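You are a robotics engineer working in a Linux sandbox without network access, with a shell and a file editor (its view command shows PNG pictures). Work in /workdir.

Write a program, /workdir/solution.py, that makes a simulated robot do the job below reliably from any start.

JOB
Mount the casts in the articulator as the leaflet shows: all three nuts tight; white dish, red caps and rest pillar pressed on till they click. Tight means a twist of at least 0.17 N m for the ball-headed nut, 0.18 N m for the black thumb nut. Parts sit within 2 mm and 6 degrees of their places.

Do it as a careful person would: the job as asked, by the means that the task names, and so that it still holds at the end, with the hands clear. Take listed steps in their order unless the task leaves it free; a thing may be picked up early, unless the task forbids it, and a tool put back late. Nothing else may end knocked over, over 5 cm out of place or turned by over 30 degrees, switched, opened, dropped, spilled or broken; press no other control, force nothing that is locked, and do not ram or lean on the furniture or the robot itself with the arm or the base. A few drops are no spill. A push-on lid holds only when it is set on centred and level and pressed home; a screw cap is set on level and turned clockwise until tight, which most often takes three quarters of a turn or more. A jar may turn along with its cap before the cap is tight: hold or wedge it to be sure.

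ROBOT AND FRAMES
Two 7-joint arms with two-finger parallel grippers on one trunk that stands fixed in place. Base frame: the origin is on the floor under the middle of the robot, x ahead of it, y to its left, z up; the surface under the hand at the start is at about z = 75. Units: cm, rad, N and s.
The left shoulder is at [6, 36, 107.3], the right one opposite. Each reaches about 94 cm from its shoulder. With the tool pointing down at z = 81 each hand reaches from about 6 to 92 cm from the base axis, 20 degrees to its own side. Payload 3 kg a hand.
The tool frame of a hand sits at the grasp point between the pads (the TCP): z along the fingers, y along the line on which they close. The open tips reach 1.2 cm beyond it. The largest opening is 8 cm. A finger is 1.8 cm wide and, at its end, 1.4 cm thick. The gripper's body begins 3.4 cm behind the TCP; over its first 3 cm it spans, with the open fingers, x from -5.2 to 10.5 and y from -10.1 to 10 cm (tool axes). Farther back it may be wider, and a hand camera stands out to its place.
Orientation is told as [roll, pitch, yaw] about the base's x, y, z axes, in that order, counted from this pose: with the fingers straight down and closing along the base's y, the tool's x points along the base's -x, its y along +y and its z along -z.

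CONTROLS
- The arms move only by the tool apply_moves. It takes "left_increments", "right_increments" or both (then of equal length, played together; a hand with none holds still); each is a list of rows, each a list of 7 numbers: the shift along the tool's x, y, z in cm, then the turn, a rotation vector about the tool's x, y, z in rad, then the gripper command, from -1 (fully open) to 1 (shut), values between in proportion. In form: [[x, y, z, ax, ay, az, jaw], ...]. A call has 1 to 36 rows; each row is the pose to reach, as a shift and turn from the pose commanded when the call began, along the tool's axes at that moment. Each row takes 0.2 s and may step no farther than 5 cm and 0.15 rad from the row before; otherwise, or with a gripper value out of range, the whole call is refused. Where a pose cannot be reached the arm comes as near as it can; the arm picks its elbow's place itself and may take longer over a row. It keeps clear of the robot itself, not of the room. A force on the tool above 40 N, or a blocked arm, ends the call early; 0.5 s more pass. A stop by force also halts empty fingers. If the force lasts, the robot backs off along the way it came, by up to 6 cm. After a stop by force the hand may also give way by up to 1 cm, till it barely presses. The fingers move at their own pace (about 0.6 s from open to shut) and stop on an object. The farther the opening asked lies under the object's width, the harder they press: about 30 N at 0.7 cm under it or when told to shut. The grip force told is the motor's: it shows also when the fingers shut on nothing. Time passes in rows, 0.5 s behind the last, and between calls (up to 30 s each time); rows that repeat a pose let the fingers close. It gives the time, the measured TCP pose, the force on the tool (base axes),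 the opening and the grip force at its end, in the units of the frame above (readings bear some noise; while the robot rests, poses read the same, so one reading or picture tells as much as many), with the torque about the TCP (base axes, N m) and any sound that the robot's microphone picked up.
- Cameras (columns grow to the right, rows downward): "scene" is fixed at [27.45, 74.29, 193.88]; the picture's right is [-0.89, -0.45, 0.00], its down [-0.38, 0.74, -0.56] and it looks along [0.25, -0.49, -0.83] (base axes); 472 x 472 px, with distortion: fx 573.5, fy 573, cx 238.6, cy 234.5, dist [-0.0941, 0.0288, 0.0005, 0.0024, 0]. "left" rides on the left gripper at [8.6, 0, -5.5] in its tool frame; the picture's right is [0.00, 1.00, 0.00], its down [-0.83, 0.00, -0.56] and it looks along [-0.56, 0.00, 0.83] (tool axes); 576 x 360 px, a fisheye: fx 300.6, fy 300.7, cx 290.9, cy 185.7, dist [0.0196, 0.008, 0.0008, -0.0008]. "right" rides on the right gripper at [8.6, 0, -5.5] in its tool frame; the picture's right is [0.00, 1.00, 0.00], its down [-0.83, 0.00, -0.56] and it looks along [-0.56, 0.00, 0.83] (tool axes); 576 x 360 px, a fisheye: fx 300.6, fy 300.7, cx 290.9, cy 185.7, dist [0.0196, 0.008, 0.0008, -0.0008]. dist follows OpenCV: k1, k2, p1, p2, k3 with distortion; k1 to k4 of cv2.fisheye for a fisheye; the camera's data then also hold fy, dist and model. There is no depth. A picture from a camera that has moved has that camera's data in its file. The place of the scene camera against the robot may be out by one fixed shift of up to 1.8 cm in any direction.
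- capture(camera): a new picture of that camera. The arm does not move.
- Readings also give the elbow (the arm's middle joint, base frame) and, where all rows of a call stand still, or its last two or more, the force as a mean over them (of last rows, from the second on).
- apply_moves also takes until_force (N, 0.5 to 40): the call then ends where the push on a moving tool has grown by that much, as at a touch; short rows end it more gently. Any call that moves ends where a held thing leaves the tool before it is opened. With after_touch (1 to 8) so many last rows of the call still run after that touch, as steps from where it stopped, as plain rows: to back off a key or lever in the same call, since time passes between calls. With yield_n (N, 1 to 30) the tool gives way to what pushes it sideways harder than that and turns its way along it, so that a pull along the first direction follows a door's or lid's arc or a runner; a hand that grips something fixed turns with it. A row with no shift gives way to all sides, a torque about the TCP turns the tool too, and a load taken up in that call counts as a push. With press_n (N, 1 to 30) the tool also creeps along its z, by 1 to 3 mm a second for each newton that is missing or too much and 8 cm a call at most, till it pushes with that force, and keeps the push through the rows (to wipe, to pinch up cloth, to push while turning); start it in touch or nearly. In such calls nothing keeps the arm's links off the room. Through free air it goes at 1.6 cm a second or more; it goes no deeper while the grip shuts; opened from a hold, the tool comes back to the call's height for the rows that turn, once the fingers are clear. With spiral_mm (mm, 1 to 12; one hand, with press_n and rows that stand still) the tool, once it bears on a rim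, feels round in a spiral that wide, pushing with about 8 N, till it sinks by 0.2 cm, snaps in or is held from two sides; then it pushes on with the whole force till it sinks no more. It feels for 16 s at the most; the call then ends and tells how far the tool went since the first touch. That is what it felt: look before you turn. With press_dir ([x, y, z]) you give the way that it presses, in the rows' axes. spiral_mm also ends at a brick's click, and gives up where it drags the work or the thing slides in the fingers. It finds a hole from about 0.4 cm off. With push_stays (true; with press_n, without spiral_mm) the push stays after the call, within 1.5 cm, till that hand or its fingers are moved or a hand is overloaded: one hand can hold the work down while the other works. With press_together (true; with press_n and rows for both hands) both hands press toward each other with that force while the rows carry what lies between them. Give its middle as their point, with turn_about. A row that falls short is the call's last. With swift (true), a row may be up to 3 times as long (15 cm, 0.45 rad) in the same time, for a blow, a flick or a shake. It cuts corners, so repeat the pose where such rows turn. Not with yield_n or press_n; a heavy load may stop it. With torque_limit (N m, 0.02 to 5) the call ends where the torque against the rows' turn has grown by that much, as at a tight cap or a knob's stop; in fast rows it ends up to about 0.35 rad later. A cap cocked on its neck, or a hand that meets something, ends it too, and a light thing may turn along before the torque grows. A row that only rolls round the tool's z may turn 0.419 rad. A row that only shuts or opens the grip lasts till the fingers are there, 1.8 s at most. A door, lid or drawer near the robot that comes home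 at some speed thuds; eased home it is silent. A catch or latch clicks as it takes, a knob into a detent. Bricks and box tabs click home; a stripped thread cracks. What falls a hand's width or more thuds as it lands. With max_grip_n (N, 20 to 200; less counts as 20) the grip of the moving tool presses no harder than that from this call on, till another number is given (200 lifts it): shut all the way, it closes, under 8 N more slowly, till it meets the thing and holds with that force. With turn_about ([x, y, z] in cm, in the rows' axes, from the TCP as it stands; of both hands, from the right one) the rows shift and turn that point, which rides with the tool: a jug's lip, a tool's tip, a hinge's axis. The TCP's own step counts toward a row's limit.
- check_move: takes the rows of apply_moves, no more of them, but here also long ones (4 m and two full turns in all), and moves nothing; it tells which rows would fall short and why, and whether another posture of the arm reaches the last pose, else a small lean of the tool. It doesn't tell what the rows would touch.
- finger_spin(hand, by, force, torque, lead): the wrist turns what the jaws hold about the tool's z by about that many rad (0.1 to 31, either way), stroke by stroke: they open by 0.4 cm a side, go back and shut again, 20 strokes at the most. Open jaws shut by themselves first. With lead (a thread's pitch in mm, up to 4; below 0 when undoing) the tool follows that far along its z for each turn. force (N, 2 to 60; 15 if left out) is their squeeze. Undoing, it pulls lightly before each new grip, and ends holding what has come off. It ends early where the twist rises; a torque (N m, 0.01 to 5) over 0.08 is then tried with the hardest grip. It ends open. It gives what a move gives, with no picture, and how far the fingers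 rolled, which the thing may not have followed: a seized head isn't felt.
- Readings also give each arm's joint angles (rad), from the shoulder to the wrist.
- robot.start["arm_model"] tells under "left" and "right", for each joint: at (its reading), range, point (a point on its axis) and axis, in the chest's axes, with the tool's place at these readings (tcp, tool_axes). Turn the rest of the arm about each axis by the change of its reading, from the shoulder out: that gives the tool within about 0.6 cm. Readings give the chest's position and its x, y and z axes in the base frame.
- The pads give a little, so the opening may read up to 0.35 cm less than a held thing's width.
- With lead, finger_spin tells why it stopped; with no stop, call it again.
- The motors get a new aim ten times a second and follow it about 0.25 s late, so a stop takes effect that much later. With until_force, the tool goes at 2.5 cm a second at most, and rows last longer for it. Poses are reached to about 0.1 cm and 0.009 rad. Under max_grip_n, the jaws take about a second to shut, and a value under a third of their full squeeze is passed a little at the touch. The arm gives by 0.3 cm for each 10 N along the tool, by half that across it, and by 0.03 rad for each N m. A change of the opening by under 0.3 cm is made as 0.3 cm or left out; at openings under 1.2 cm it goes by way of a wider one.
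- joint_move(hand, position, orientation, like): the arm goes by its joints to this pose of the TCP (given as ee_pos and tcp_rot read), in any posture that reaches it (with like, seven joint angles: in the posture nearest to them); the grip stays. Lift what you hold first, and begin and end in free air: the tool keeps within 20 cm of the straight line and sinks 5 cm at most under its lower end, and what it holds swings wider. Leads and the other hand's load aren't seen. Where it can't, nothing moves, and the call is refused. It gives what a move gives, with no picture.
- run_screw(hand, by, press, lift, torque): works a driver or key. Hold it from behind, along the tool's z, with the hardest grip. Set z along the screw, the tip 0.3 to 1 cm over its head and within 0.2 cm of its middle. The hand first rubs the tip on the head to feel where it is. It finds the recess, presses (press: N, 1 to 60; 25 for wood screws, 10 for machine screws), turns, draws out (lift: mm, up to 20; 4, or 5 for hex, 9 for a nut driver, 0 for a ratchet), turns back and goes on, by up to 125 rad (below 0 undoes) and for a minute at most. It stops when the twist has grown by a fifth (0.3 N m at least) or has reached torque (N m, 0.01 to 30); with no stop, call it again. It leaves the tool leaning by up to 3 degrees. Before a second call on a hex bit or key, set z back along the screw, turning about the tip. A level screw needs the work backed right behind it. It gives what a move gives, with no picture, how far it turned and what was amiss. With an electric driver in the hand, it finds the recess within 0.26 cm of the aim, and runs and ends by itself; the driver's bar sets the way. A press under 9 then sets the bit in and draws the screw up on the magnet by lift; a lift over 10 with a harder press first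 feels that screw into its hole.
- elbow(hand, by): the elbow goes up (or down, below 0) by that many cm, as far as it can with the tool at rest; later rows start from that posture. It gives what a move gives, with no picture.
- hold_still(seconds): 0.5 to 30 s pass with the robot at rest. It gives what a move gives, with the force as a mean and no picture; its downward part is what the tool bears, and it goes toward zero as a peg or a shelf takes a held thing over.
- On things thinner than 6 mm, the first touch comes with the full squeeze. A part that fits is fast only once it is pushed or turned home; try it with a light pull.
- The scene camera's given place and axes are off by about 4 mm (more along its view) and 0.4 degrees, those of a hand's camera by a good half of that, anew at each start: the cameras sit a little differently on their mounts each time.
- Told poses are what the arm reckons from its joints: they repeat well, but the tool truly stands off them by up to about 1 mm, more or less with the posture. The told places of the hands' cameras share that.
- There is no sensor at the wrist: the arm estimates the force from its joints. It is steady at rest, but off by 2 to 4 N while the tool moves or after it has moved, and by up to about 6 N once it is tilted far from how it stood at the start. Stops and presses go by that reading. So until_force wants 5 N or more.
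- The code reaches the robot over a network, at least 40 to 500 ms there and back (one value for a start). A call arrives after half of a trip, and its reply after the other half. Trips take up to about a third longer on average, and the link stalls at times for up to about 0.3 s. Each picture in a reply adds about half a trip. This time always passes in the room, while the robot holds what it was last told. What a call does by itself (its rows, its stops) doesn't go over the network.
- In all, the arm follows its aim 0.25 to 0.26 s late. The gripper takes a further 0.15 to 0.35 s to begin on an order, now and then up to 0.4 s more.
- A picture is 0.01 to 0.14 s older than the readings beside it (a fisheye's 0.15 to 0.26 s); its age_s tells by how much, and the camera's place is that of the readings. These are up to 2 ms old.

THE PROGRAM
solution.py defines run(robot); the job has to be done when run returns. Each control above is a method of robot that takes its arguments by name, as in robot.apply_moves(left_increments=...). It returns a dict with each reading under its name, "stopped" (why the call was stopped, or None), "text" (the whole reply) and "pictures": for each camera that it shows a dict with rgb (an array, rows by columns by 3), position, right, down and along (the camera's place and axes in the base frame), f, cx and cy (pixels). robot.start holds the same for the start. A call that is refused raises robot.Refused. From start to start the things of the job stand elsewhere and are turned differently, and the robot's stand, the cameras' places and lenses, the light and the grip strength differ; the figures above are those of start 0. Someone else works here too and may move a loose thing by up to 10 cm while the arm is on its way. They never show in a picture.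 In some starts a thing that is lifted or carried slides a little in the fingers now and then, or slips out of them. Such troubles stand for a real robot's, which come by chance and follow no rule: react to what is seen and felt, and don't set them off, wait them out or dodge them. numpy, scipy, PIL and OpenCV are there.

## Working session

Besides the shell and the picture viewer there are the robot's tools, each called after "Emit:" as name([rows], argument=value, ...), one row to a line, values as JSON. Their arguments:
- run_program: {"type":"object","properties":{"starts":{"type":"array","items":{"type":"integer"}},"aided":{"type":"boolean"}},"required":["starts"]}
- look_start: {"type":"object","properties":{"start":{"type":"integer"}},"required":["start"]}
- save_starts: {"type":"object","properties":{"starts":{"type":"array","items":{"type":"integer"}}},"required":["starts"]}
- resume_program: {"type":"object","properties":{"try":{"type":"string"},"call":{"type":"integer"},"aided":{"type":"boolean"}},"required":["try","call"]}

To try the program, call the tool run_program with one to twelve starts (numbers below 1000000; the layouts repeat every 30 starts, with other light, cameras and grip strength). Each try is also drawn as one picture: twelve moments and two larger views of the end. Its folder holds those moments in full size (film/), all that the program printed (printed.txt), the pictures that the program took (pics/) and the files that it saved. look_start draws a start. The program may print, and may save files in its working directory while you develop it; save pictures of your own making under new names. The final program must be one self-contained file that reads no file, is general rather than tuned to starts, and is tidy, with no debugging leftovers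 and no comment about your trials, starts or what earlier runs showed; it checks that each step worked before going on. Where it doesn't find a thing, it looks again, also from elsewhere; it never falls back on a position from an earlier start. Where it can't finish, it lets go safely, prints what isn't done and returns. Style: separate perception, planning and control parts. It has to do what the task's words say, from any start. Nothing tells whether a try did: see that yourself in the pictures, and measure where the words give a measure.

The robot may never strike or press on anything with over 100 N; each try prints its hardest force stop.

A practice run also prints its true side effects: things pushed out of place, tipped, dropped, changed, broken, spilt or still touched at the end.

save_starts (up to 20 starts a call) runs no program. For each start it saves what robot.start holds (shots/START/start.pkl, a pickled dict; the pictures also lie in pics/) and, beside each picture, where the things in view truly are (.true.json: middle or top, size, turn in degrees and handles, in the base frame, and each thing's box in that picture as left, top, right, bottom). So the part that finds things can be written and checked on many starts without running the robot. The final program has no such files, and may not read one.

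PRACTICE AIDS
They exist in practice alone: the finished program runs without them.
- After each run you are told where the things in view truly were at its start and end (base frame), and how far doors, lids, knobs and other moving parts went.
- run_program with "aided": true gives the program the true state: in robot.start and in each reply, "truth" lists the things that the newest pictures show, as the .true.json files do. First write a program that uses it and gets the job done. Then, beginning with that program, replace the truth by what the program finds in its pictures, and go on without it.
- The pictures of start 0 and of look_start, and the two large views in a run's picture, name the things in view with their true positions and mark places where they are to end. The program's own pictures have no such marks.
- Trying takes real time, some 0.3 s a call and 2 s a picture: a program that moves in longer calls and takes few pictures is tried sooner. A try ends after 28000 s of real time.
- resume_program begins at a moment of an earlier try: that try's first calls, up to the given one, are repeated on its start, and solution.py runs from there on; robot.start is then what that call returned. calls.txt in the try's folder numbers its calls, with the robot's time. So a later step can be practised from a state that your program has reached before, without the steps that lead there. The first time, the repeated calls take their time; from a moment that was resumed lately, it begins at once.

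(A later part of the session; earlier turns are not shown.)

View /workdir/runs/027_start150/film.png

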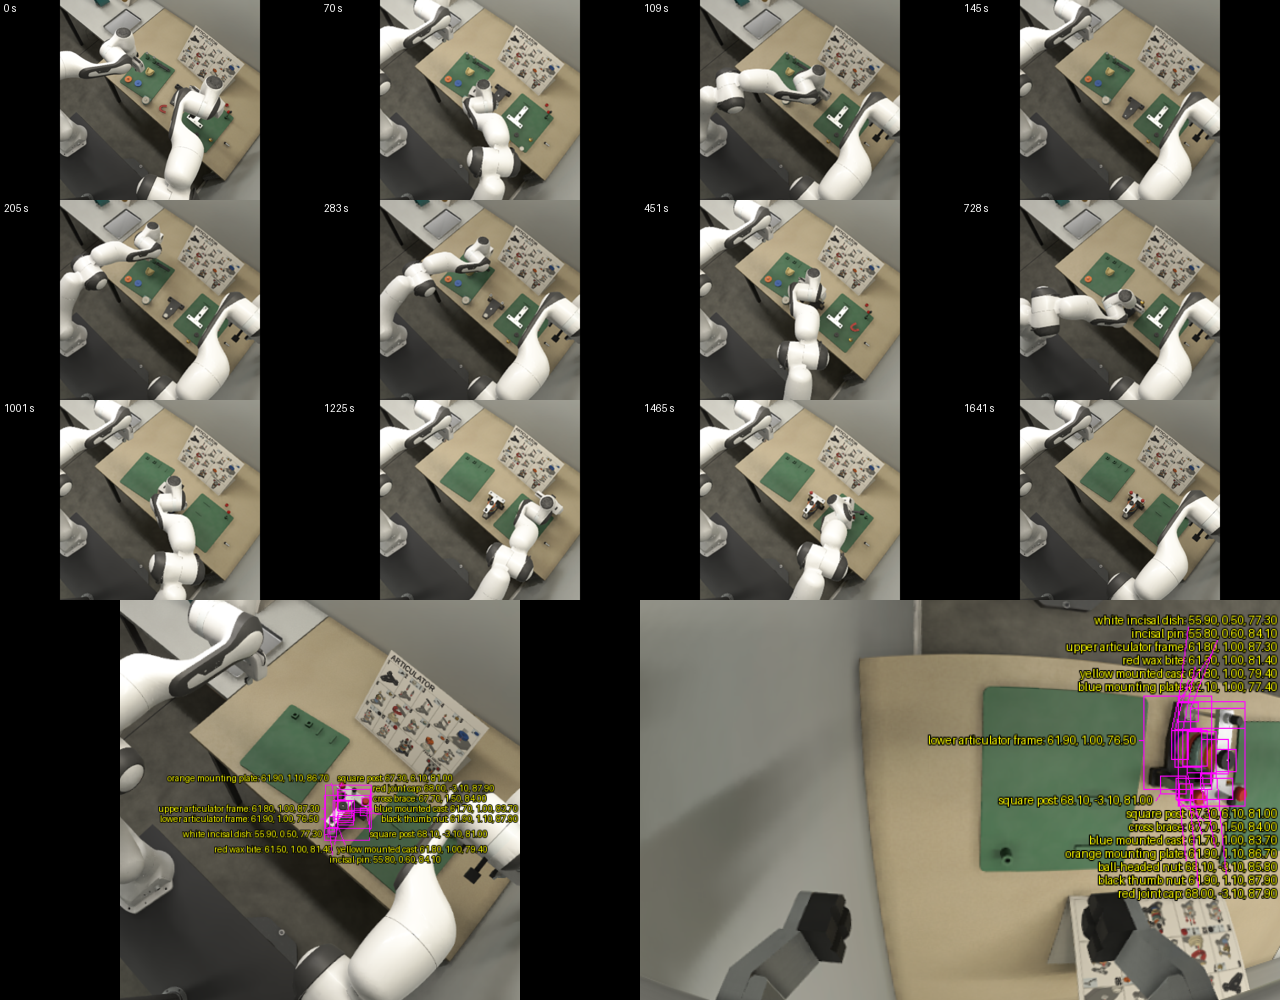

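```bash
cd /workdir; python3 -c "
import cv2,glob
for d in sorted(glob.glob('runs/027_*')):
    im=cv2.imread(d+'/film.png'); fs=sorted(glob.glob(d+'/film/*')); l=cv2.imread(fs[-1]); print(d, im.shape, fs[-1], l.shape)
"; for d in runs/027_*; do echo "== $d"; cat $d/printed.txt; tail -3 $d/calls.txt; done
```

```text
runs/027_start150 (1000, 1280, 3) runs/027_start150/film/11_1641s.png (400, 640, 3)
runs/027_start151 (1000, 1280, 3) runs/027_start151/film/11_1328s.png (400, 640, 3)
runs/027_start155 (1000, 1280, 3) runs/027_start155/film/11_1374s.png (400, 640, 3)
runs/027_start157 (1000, 1280, 3) runs/027_start157/film/11_1599s.png (400, 640, 3)
runs/027_start159 (1000, 1280, 3) runs/027_start159/film/11_1709s.png (400, 640, 3)
runs/027_start160 (1000, 1280, 3) runs/027_start160/film/11_1720s.png (400, 640, 3)
runs/027_start162 (1000, 1280, 3) runs/027_start162/film/11_1415s.png (400, 640, 3)
runs/027_start164 (1000, 1280, 3) runs/027_start164/film/11_1401s.png (400, 640, 3)
runs/027_start166 (1000, 1280, 3) runs/027_start166/film/11_1504s.png (400, 640, 3)
runs/027_start167 (1000, 1280, 3) runs/027_start167/film/11_1392s.png (400, 640, 3)
runs/027_start172 (1000, 1280, 3) runs/027_start172/film/11_1402s.png (400, 640, 3)
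runs/027_start174 (1000, 1280, 3) runs/027_start174/film/11_1431s.png (400, 640, 3)
== runs/027_start150
The casts are mounted.
629 1632.6 s apply_moves
630 1633.9 s apply_moves
631 1641.0 s apply_moves
== runs/027_start151
The casts are mounted.
522 1321.7 s apply_moves
523 1322.9 s apply_moves
524 1327.9 s apply_moves
== runs/027_start155
The casts are mounted.
531 1366.8 s apply_moves
532 1368.0 s apply_moves
533 1373.8 s apply_moves
== runs/027_start157
The casts are mounted.
580 1589.7 s apply_moves
581 1591.1 s apply_moves
582 1598.6 s apply_moves
== runs/027_start159
Trying again: the lower frame has moved.
Trying again: the blue cast has slipped out of the fingers.
Trying again: the right arm stopped on its way (stopped in row 2 (right hand): the held thing left the tool; the commanded pose is now the measured one).
The casts are mounted.
607 1700.1 s apply_moves
608 1701.6 s apply_moves
609 1709.1 s apply_moves
== runs/027_start160
Trying again: the fingers did not close right on the ball-headed nut.
Trying again: the left arm stopped on its way (stopped in row 7 (left hand): the held thing left the tool; the commanded pose is now the measured one).
Trying again: the right arm stopped on its way (stopped in row 20 (right hand): the force on the tool passed its limit at 40 N (the readings are from after the stop); the commanded pose is now the measured one).
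The casts are mounted.
608 1712.5 s apply_moves
609 1714.1 s apply_moves
610 1719.7 s apply_moves
== runs/027_start162
Trying again: the lower frame has moved.
Trying again: the blue cast has moved.
The casts are mounted.
556 1408.0 s apply_moves
557 1409.3 s apply_moves
558 1414.5 s apply_moves
== runs/027_start164
The casts are mounted.
567 1394.1 s apply_moves
568 1395.3 s apply_moves
569 1401.1 s apply_moves
== runs/027_start166
The casts are mounted.
551 1496.4 s apply_moves
552 1497.8 s apply_moves
553 1503.8 s apply_moves
== runs/027_start167
The casts are mounted.
570 1383.5 s apply_moves
571 1384.7 s apply_moves
572 1391.8 s apply_moves
== runs/027_start172
Trying again: the wax bite has moved.
The casts are mounted.
542 1394.3 s apply_moves
543 1395.6 s apply_moves
544 1401.7 s apply_moves
== runs/027_start174
Trying again: the ball-headed nut has slipped out of the fingers.
Trying again: the left arm stopped on its way (stopped in row 4 (left hand): the held thing left the tool; the commanded pose is now the measured one).
The casts are mounted.
565 1424.4 s apply_moves
566 1425.7 s apply_moves
567 1431.4 s apply_moves
```

```bash
cd /workdir; ls runs/027_start150/pics | tail -30; python3 - <<'E'
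import cv2,glob,json,numpy as np
ims=[]
for d in sorted(glob.glob('runs/027_*')):
    fs=sorted(glob.glob(d+'/film/*')); l=cv2.imread(fs[-1])
    cv2.putText(l,d[-3:],(5,25),0,0.8,(0,255,255),2); ims.append(l[:,100:540] if False else l)
cv2.imwrite('view/end027.png',np.vstack([np.hstack(ims[i:i+3]) for i in range(0,12,3)]))
E
cat runs/027_start150/pics/673_right.json | head -40; sed -n '/^def run/,$p' solution.py; grep -n "def \|^class " src/90_job* | head -80
```

```text
603_right.json
603_right.png
611_right.json
611_right.png
613_right.json
613_right.png
617_right.json
617_right.png
619_right.json
619_right.png
631_right.json
631_right.png
633_right.json
633_right.png
635_right.json
635_right.png
649_right.json
649_right.png
651_right.json
651_right.png
653_right.json
653_right.png
660_right.json
660_right.png
662_right.json
662_right.png
671_right.json
671_right.png
673_right.json
673_right.png
{"position": [56.46, -8.09, 99.16], "right": [-0.9962, -0.0868, -0.0032], "down": [-0.0736, 0.8245, 0.5611], "along": [-0.0462, 0.5592, -0.8278], "f": 300.6, "cx": 290.9, "cy": 185.7, "fy": 300.7, "dist": [0.0196, 0.008, 0.0008, -0.0008], "model": "fisheye", "age_s": 0.188}def run(robot):
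    job = Job(robot)
    try:
        job.work()
        print('The casts are mounted.')
    except Failure as failure:
        left = [each.kind.name for each in (job.scene.loose if job.scene else LEAFLET)]
        print(f'Stopped: {failure}. Not done: {", ".join(left) or "setting the pin plumb"}.')
    finally:
        job.withdraw()
7:class Job:
12:    def __init__(self, robot):
19:    def persist(self, action, *arguments):
34:    def free_hands(self):
43:    def park(self, arms):
50:    def take(self, part, plan, clearing=True):
52:        def move_of(arms):
71:    def make_room(self, part, plan):
80:    def move_aside(self, part, clearing=True):
83:    def stop_over(self, move):
87:    def start(self):
92:    def set_up(self):
111:    def fetch(self, step):
125:    def put_in(self, step):
136:    def mount(self, step):
160:    def is_done(fitting, fit):
166:    def prepare_retry(self, fitting, fit):
175:    def plumb_pin(self):
189:    def work(self):
196:    def withdraw(self):
201:def run(robot):
```

View /workdir/view/end027.png

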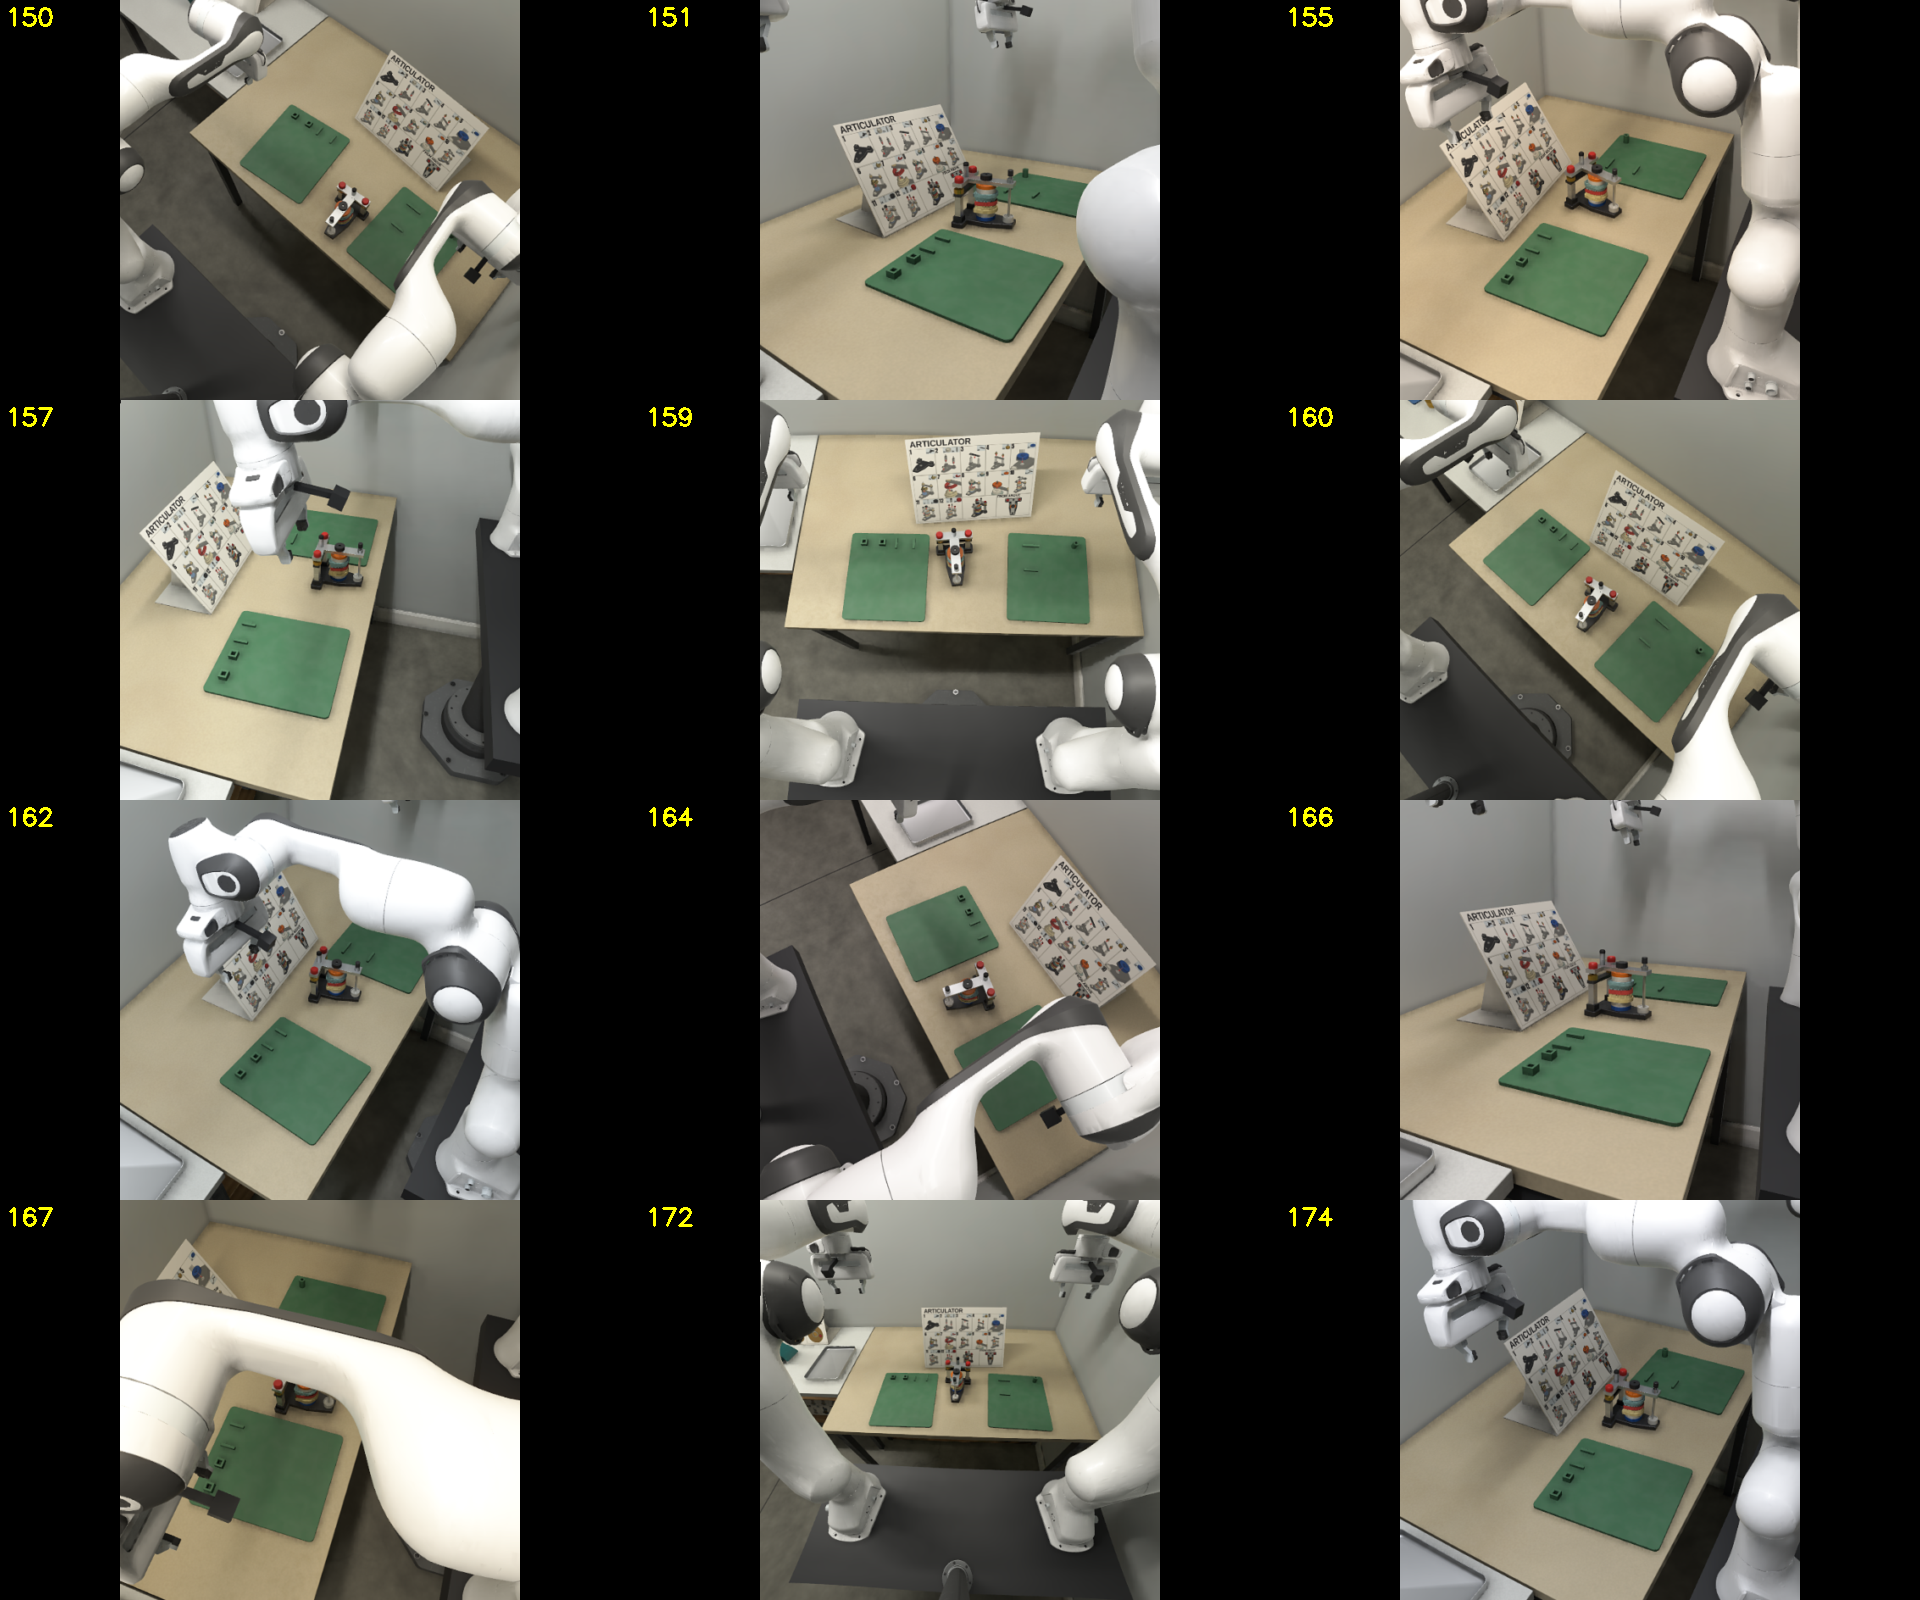

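```bash
cd /workdir; python3 - <<'E'
import cv2,glob,json,numpy as np
ims=[]
for d in sorted(glob.glob('runs/027_*')):
    fs=sorted(glob.glob(d+'/pics/*.png'), key=lambda p:int(p.split('/')[-1].split('_')[0])); l=cv2.imread(fs[-1])
    c=np.zeros((400,640,3),np.uint8); s=min(640/l.shape[1],400/l.shape[0]); l=cv2.resize(l,None,fx=s,fy=s,interpolation=cv2.INTER_CUBIC); c[:l.shape[0],:l.shape[1]]=l[:400,:640]
    cv2.putText(c,d[-3:]+' '+fs[-1].split('/')[-1],(5,25),0,0.7,(0,255,255),2); ims.append(c)
cv2.imwrite('view/end027_hand.png',np.vstack([np.hstack(ims[i:i+3]) for i in range(0,12,3)]))
ctr={'150':(347,208),'151':(345,198),'155':(313,185),'157':(338,162),'159':(315,157),'160':(318,203),'162':(335,177),'164':(332,188),'166':(340,185),'167':(305,190),'172':(318,180),'174':(352,200)}
ims=[]
for d in sorted(glob.glob('runs/027_*')):
    l=cv2.imread(sorted(glob.glob(d+'/film/*'))[-1]); x,y=ctr[d[-3:]]
    c=cv2.resize(l[y-48:y+48,x-48:x+48],None,fx=4.5,fy=4.5,interpolation=cv2.INTER_CUBIC)
    cv2.putText(c,d[-3:],(5,25),0,0.7,(0,255,255),2); ims.append(c)
cv2.imwrite('view/end027_zoom.png',np.vstack([np.hstack(ims[i:i+4]) for i in range(0,12,4)]))
E
```

```text
(no output)
```

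View /workdir/view/end027_hand.png

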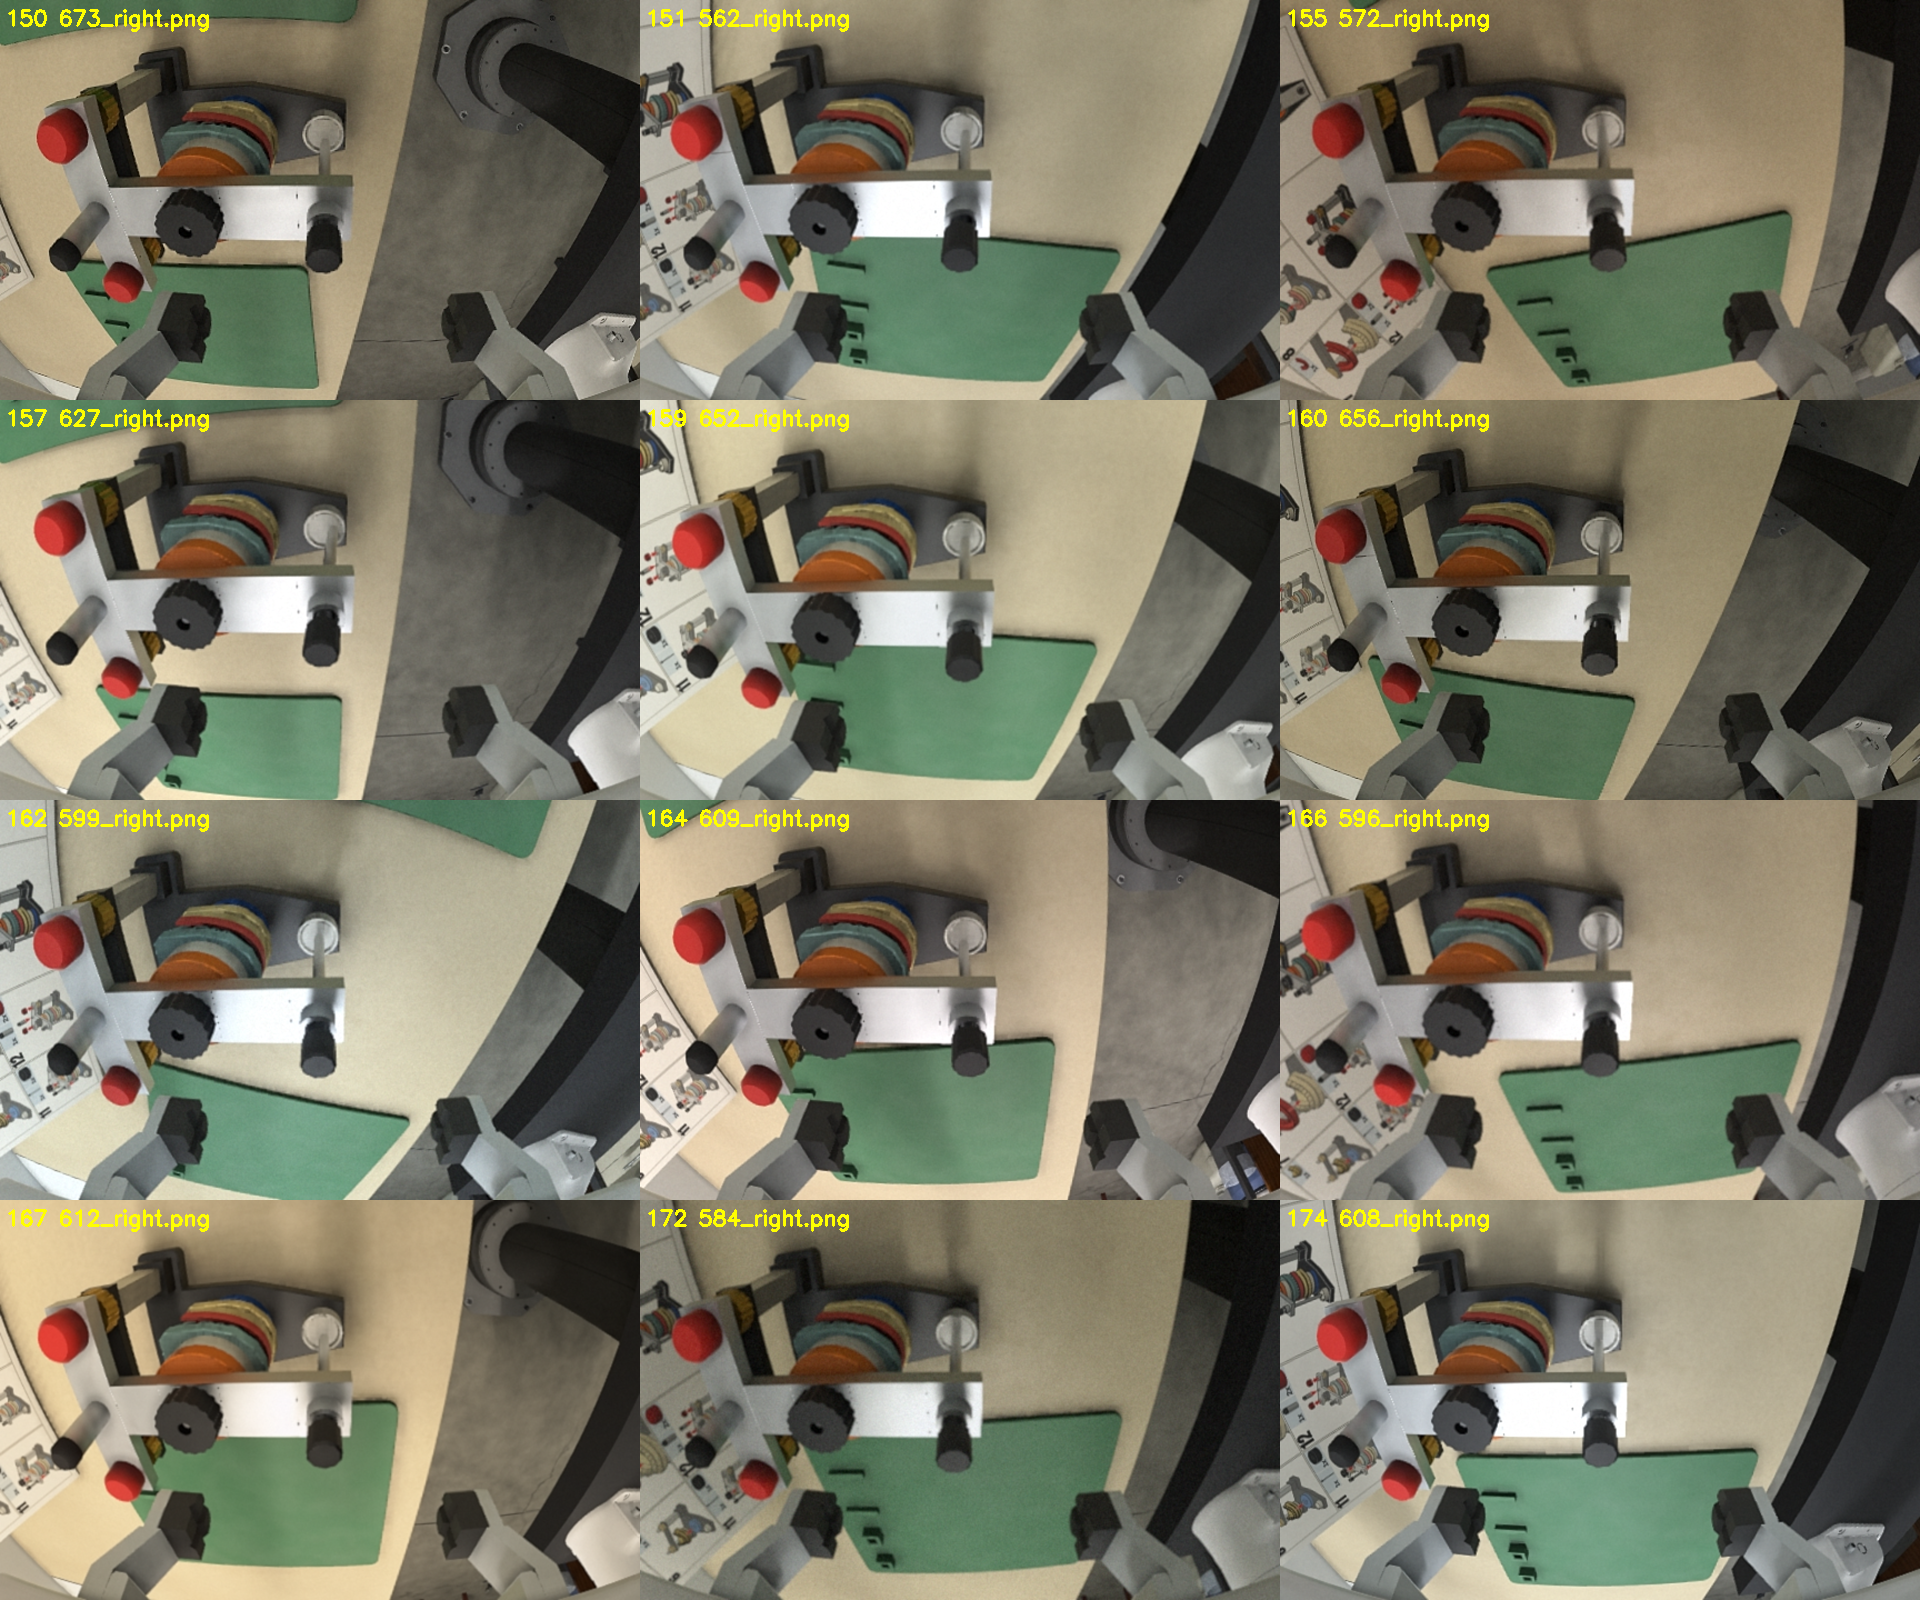

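View /workdir/view/end027_zoom.png

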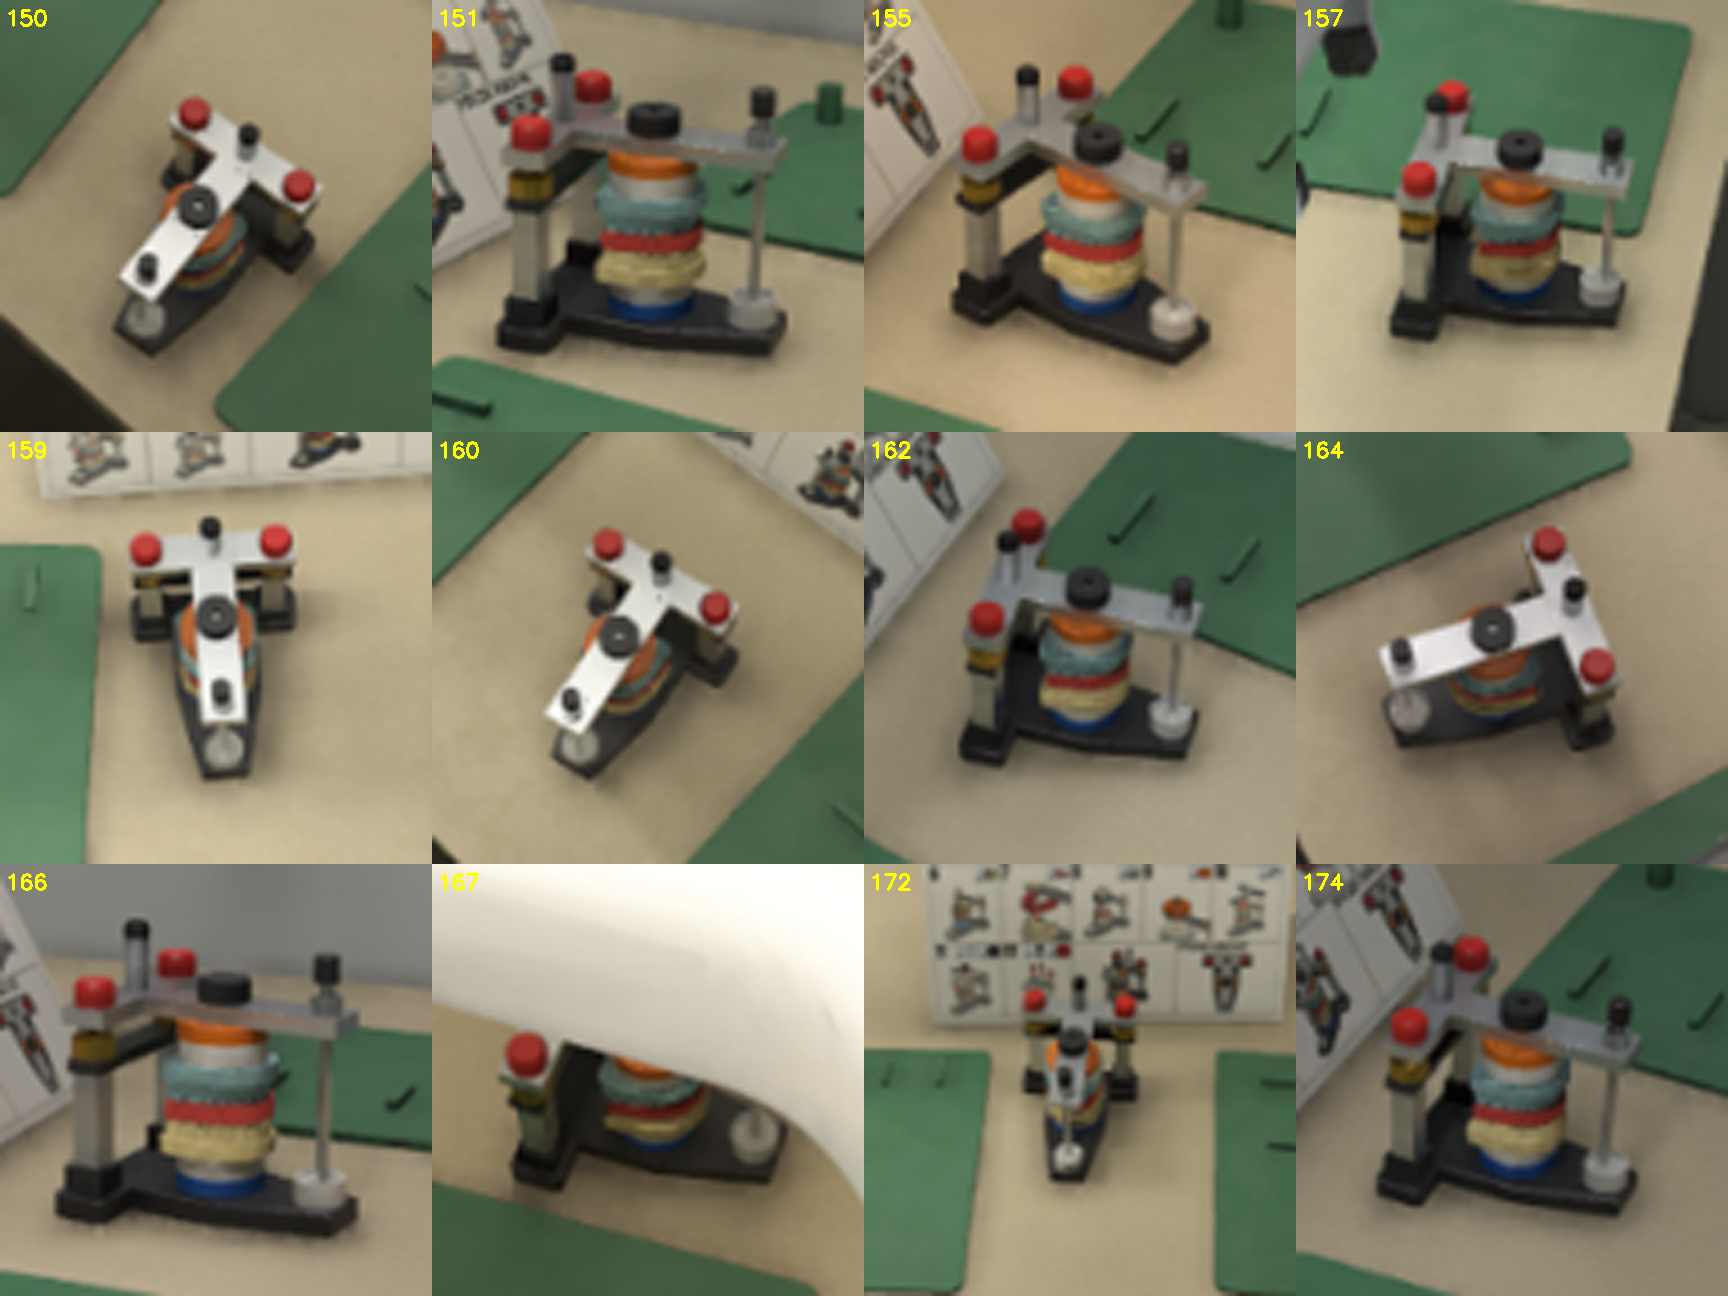

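```bash
cd /workdir; d=runs/027_start160; head -5 $d/calls.txt; grep -v "apply_moves$\|capture$\|check_move$" $d/calls.txt | head -80; ls $d/film; ls $d/pics | grep png | tr '\n' ' '; cat dev/recorder.py | head -80; cat dev/hooks.py | head -80
```

```text
1 2.2 s apply_moves
2 4.7 s apply_moves
3 7.5 s apply_moves
4 7.9 s capture
5 10.3 s apply_moves
185 458.9 s finger_spin
187 507.6 s finger_spin
189 552.8 s finger_spin
219 662.0 s finger_spin
221 710.8 s finger_spin
223 756.0 s finger_spin
396 1109.9 s joint_move
418 1202.3 s finger_spin
420 1251.6 s finger_spin
423 1299.3 s finger_spin
443 1352.1 s finger_spin
452 1376.4 s joint_move
461 1390.9 s joint_move
479 1443.1 s joint_move
480 1444.9 s joint_move
490 1474.9 s joint_move
491 1476.6 s joint_move
500 1492.4 s joint_move
557 1610.7 s joint_move
570 1636.8 s joint_move
571 1638.5 s joint_move
572 1640.2 s joint_move
573 1642.0 s joint_move
00_0s.png
01_36s.png
02_100s.png
03_156s.png
04_223s.png
05_321s.png
06_584s.png
07_840s.png
08_1090s.png
09_1299s.png
10_1527s.png
11_1720s.png
000_left.png 000_right.png 000_scene.png 005_left.png 007_left.png 010_left.png 012_left.png 015_left.png 017_left.png 021_right.png 024_right.png 026_right.png 029_right.png 031_right.png 034_right.png 038_left.png 041_left.png 044_left.png 058_left.png 061_left.png 063_left.png 067_right.png 070_right.png 072_right.png 075_right.png 077_right.png 080_right.png 088_right.png 090_right.png 100_right.png 104_left.png 106_left.png 109_left.png 117_left.png 119_left.png 126_left.png 128_left.png 130_left.png 133_left.png 141_left.png 143_left.png 149_left.png 152_left.png 154_left.png 156_left.png 164_left.png 166_left.png 173_left.png 175_left.png 177_left.png 179_left.png 188_left.png 190_left.png 193_left.png 195_left.png 197_left.png 205_left.png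 207_left.png 229_left.png 232_right.png 234_right.png 236_right.png 244_right.png 246_right.png 268_right.png 271_left.png 273_left.png 275_left.png 287_left.png 289_left.png 291_left.png 298_left.png 300_left.png 306_left.png 308_left.png 311_left.png 313_left.png 320_left.png 322_left.png 328_left.png 330_left.png 333_left.png 335_left.png 342_left.png 344_left.png 350_left.png 352_left.png 354_left.png 357_left.png 364_left.png 366_left.png 372_left.png 374_left.png 376_left.png 378_left.png 386_left.png 388_left.png 394_left.png 397_right.png 399_right.png 401_right.png 408_right.png 411_right.png 417_right.png 419_right.png 421_right.png 423_right.png 430_right.png 432_right.png 439_right.png 441_right.png 443_right.png 447_right.png 454_right.png 456_right.png 478_right.png 498_right.png 500_right.png 502_right.png 507_right.png 521_right.png 523_right.png 525_right.png 540_right.png 542_right.png 547_right.png 560_right.png 562_right.png 564_right.png 572_right.png 574_right.png 582_right.png 584_right.png 586_right.png 588_right.png 595_right.png 597_right.png 605_right.png 607_right.png 610_right.png 615_right.png 631_right.png 633_right.png 635_right.png 642_right.png 644_right.png 653_right.png 656_right.png 

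import pickle, time
_log = open('log.txt', 'a')
_t0 = time.time()
def log(*a):
    print(f'[{Recorder.count} {time.time() - _t0:.0f}s]', *[np.round(x, 2).tolist() if isinstance(x, (np.ndarray, np.floating)) else round(x, 2) if isinstance(x, float) else x for x in a], file=_log, flush=True)

class Recorder:
    """Development only: keeps every call and reply."""
    count = 0
    def __init__(self, robot, start=None):
        self._robot, self.start, self.Refused, self.calls, self.now = robot, start or robot.start, robot.Refused, [], 0
        self._file = open('calls.pks', 'wb'); pickle.dump(self.start, self._file)
    def __getattr__(self, name):
        if name.startswith('__'): raise AttributeError(name)
        def call(**kw):
            r = getattr(self._robot, name)(**kw)
            Recorder.count += 1; self.now = r.get('t', self.now)
            self.calls = self.calls[-30:] + [(name, kw, r)]
            pickle.dump((Recorder.count, name, kw, r), self._file); self._file.flush()
            return r
        return call

# ---- development hooks: logging and checkpoints
import os, functools
KINDS = {k.name: k for k in [LOWER] + [s.kind for s in LEAFLET]}
TRUE = {'ball-headed nut':NUT,'black thumb nut':THUMB_NUT,'blue mounted cast':BLUE_CAST,'blue mounting plate':BLUE_PLATE,'cross brace':BRACE,'incisal pin':PIN,'lower articulator frame':LOWER,'orange mounting plate':ORANGE_PLATE,'red joint cap':CAP,'red wax bite':WAX,'square post':POST,'upper articulator frame':UPPER,'white incisal dish':DISH,'yellow mounted cast':YELLOW_CAST}
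JOB = PRESS = None
def ps(p): return f'[{p[0,3]:.2f} {p[1,3]:.2f} {p[2,3]:.2f} y{yaw_of(p)/DEG:.1f} t{tilt_of(p)/DEG:.1f}]'
def dp(a, b): return f'{np.round(a[:3,3]-b[:3,3],2).tolist()} {np.round(turn_of(a[:3,:3]@b[:3,:3].T)/DEG,1).tolist()}'
def after(owner, name):
    def deco(note):
        old = owner[name] if isinstance(owner, dict) else getattr(owner, name)
        @functools.wraps(old)
        def new(*a, **k):
            t = time.time(); r = old(*a, **k); note(r, time.time() - t, *a, **k); return r
        owner.__setitem__(name, new) if isinstance(owner, dict) else setattr(owner, name, new)
    return deco
def truth_near(kind, point, r=3):
    for _, _, reply in JOB.arms[0].robot.calls[::-1]:
        if reply.get('truth'):
            return [(t['centre'], t['yaw'], t['tilt']) for t in reply['truth'] if TRUE.get(t['name'], PILLAR) is kind and np.linalg.norm(np.subtract(t['centre'], point)) < r]
    return ''
def held():
    h = JOB.handler
    return ps(inverse(h.scene.frame.pose) @ h.load.pose) if h and h.load else ''
G = globals()
@after(G, 'find_scene')
def _(r, t, pictures): log('scene', f'{t:.0f}s', r and (round(r.desk.front), round(r.desk.right)), r and ' | '.join(f'{p.kind.name[:8]} {p.rating:.2f} {p.middle[0]:.0f},{p.middle[1]:.0f}' + (f' t{tilt_of(p.pose)/DEG:.0f}' if tilt_of(p.pose) > .1 else '') for p in r.others()))
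@after(G, 'choose_site')
def _(r, t, arms, scene): log('site', f'{t:.0f}s', ps(scene.frame.pose), '->', ps(r))
@after(G, 'part_in_the_way')
def _(r, t, arms, scene): log('in the way', f'{t:.0f}s', r and r.kind.name)
@after(Finder, 'find')
def _(r, t, self, kind, expected=None, thorough=False):
    if JOB and JOB.scene: log('  find', kind.name, f'{t:.1f}s', r and f'{r.rating:.2f} {ps(r.pose)} mid {r.middle.round(2).tolist()}', r and expected is not None and np.linalg.norm(r.middle - apply(expected, kind.shape.middle)), r and truth_near(kind, r.middle))
def _plan(r, t, self, *a, **k):
    if r is None: return log('  plan none', f'{t:.1f}s')
    a, b = self.part.pose @ r.grasp, r.target @ r.grasp
    log('  plan', f'{t:.1f}s', r.arm.name, 'direct' if r.settled is None else f'stop {ps(r.target)}->{ps(r.settled)}', 'open', float(r.opening), 'at', r.grasp[:3, 3], 'lean', np.arccos(-a[2, 2]) / DEG, np.arccos(-b[2, 2]) / DEG, 'yaw', yaw_of(a[:3, :3] @ DOWN.T) / DEG, yaw_of(b[:3, :3] @ DOWN.T) / DEG)
after(Planner, 'direct')(_plan); after(Planner, 'stopover')(_plan)
@after(G, 'shove_for')
def _(r, t, *a): log('  shove', f'{t:.1f}s', r and (r.arm.name, ps(r.start), ps(r.end)))
@after(Lookout, 'recheck')
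def _(r, t, self, arm, part, pictures): log('  recheck', part.rating, part.middle, ps(part.pose))
@after(Handler, 'pick')
def _(r, t, self, part, move, pictures): log('  picked', move.arm.opening, move.arm._reading('finger_force'), 'hold-plan', dp(self.load.hold, inverse(move.grasp)))
@after(G, 'fit_held')
def _(r, t, kind, hold, picture):
    new = inverse(picture.tool) @ r.pose; m = pose_at(kind.shape.middle); log('  held', f'{r.score:.2f} g{r.growth*100:.1f}', dp(new @ m, hold @ m), truth_near(kind, (r.pose @ m)[:3, 3]), (r.pose @ m)[:3, 3])
@after(G, 'fit_articulator')
def _(r, t, scene, pictures, guess):
    if guess is scene.frame.pose: log('  frame', f'{r.score:.2f} seen {r.seen:.2f}', dp(r.pose, guess), ps(r.pose))
@after(G, 'fit_seat')
def _(r, t, scene, seat, pictures): log('  seat', f'{r.score:.2f} n{r.count}', ps(inverse(scene.frame.pose) @ r.pose))
@after(G, 'fit_mounted')
def _(r, t, scene, step, place, pictures):
    kind = step.kind; tr = truth_near(kind, apply(scene.frame.pose @ r.pose, kind.shape.middle)); log('  mounted', f'{r.score:.2f} n{r.count} g{r.growth*100:.1f}', ps(r.pose), 'meant', ps(place), [(apply(inverse(scene.frame.pose), c).round(2).tolist(), y, ti) for c, y, ti in tr])
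@after(Arm, 'hover')
def _(r, t, self, goal): log('  hover', dp(self.pose, goal), self._reading('force'))
@after(Arm, 'lower')
def _(r, t, self, goal, **k): log('  lower', r, dp(self.pose, goal), held(), self._reading('force'))
@after(Arm, 'press')
def _(r, t, self, force, poses=None, **k): log('  press', force, list(k), r, held(), f'{self.pose[2,3]:.2f}', self._reading('force'), self._reading('moment'), [l for l in self.reply['text'].split('\n') if not l.startswith(('left', 'right', 'chest', 't:', 'truth', 'stopped'))])
@after(Arm, 'call')
def _(r, t, self, control, **k):
    if control != 'apply_moves': log('  ' + control, r['stopped'], r.get('fingers rolled'), ps(inverse(JOB.scene.frame.pose) @ self.pose @ pose_at([0, 0, 0], DOWN)) if JOB.scene else '', self.opening, self._reading('force'))
    elif r['stopped'] and not {'until_force', 'press_n'} & set(k): log('  STOP', r['stopped'], ps(self.pose))
    if r.get('heard'): log('  HEARD', r['heard'])
    global PRESS
    p = r.get('hardest press of base, trunk or arm so far')
    if p and p != PRESS: PRESS = p; log('  ARMPRESS', p, self.name, ps(self.pose), self._reading('elbow'))
@after(Lookout, 'calibrate')
def _(r, t, self, arm): log('calibrated', arm.name, arm.camera.mount_error[:3, 3], turn_of(arm.camera.mount_error) / DEG)
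_free = Job.free_hands
def free_hands(self):
    e = __import__('sys').exc_info()[1]; log('!! SETBACK' if e else 'end', repr(e)); _free(self)
Job.free_hands = free_hands
def freeze(job):
    pp = lambda L: [(p.kind.name, p.pose, p.rating) for p in L]; s = job.scene; d = s.desk
    return dict(start={**job.arms[0].robot.start}, cams=[(a.camera.mount_error, a.camera.table_tone, a.jaw, a.parked) for a in job.arms], desk=(d.front, d.right, d.left, d.mats, d.leaflet, d.rough), frame=s.frame.pose, loose=pp(s.loose), mounted=pp(s.mounted), holders=s.holders, count=Recorder.count)
def thaw(S):
```

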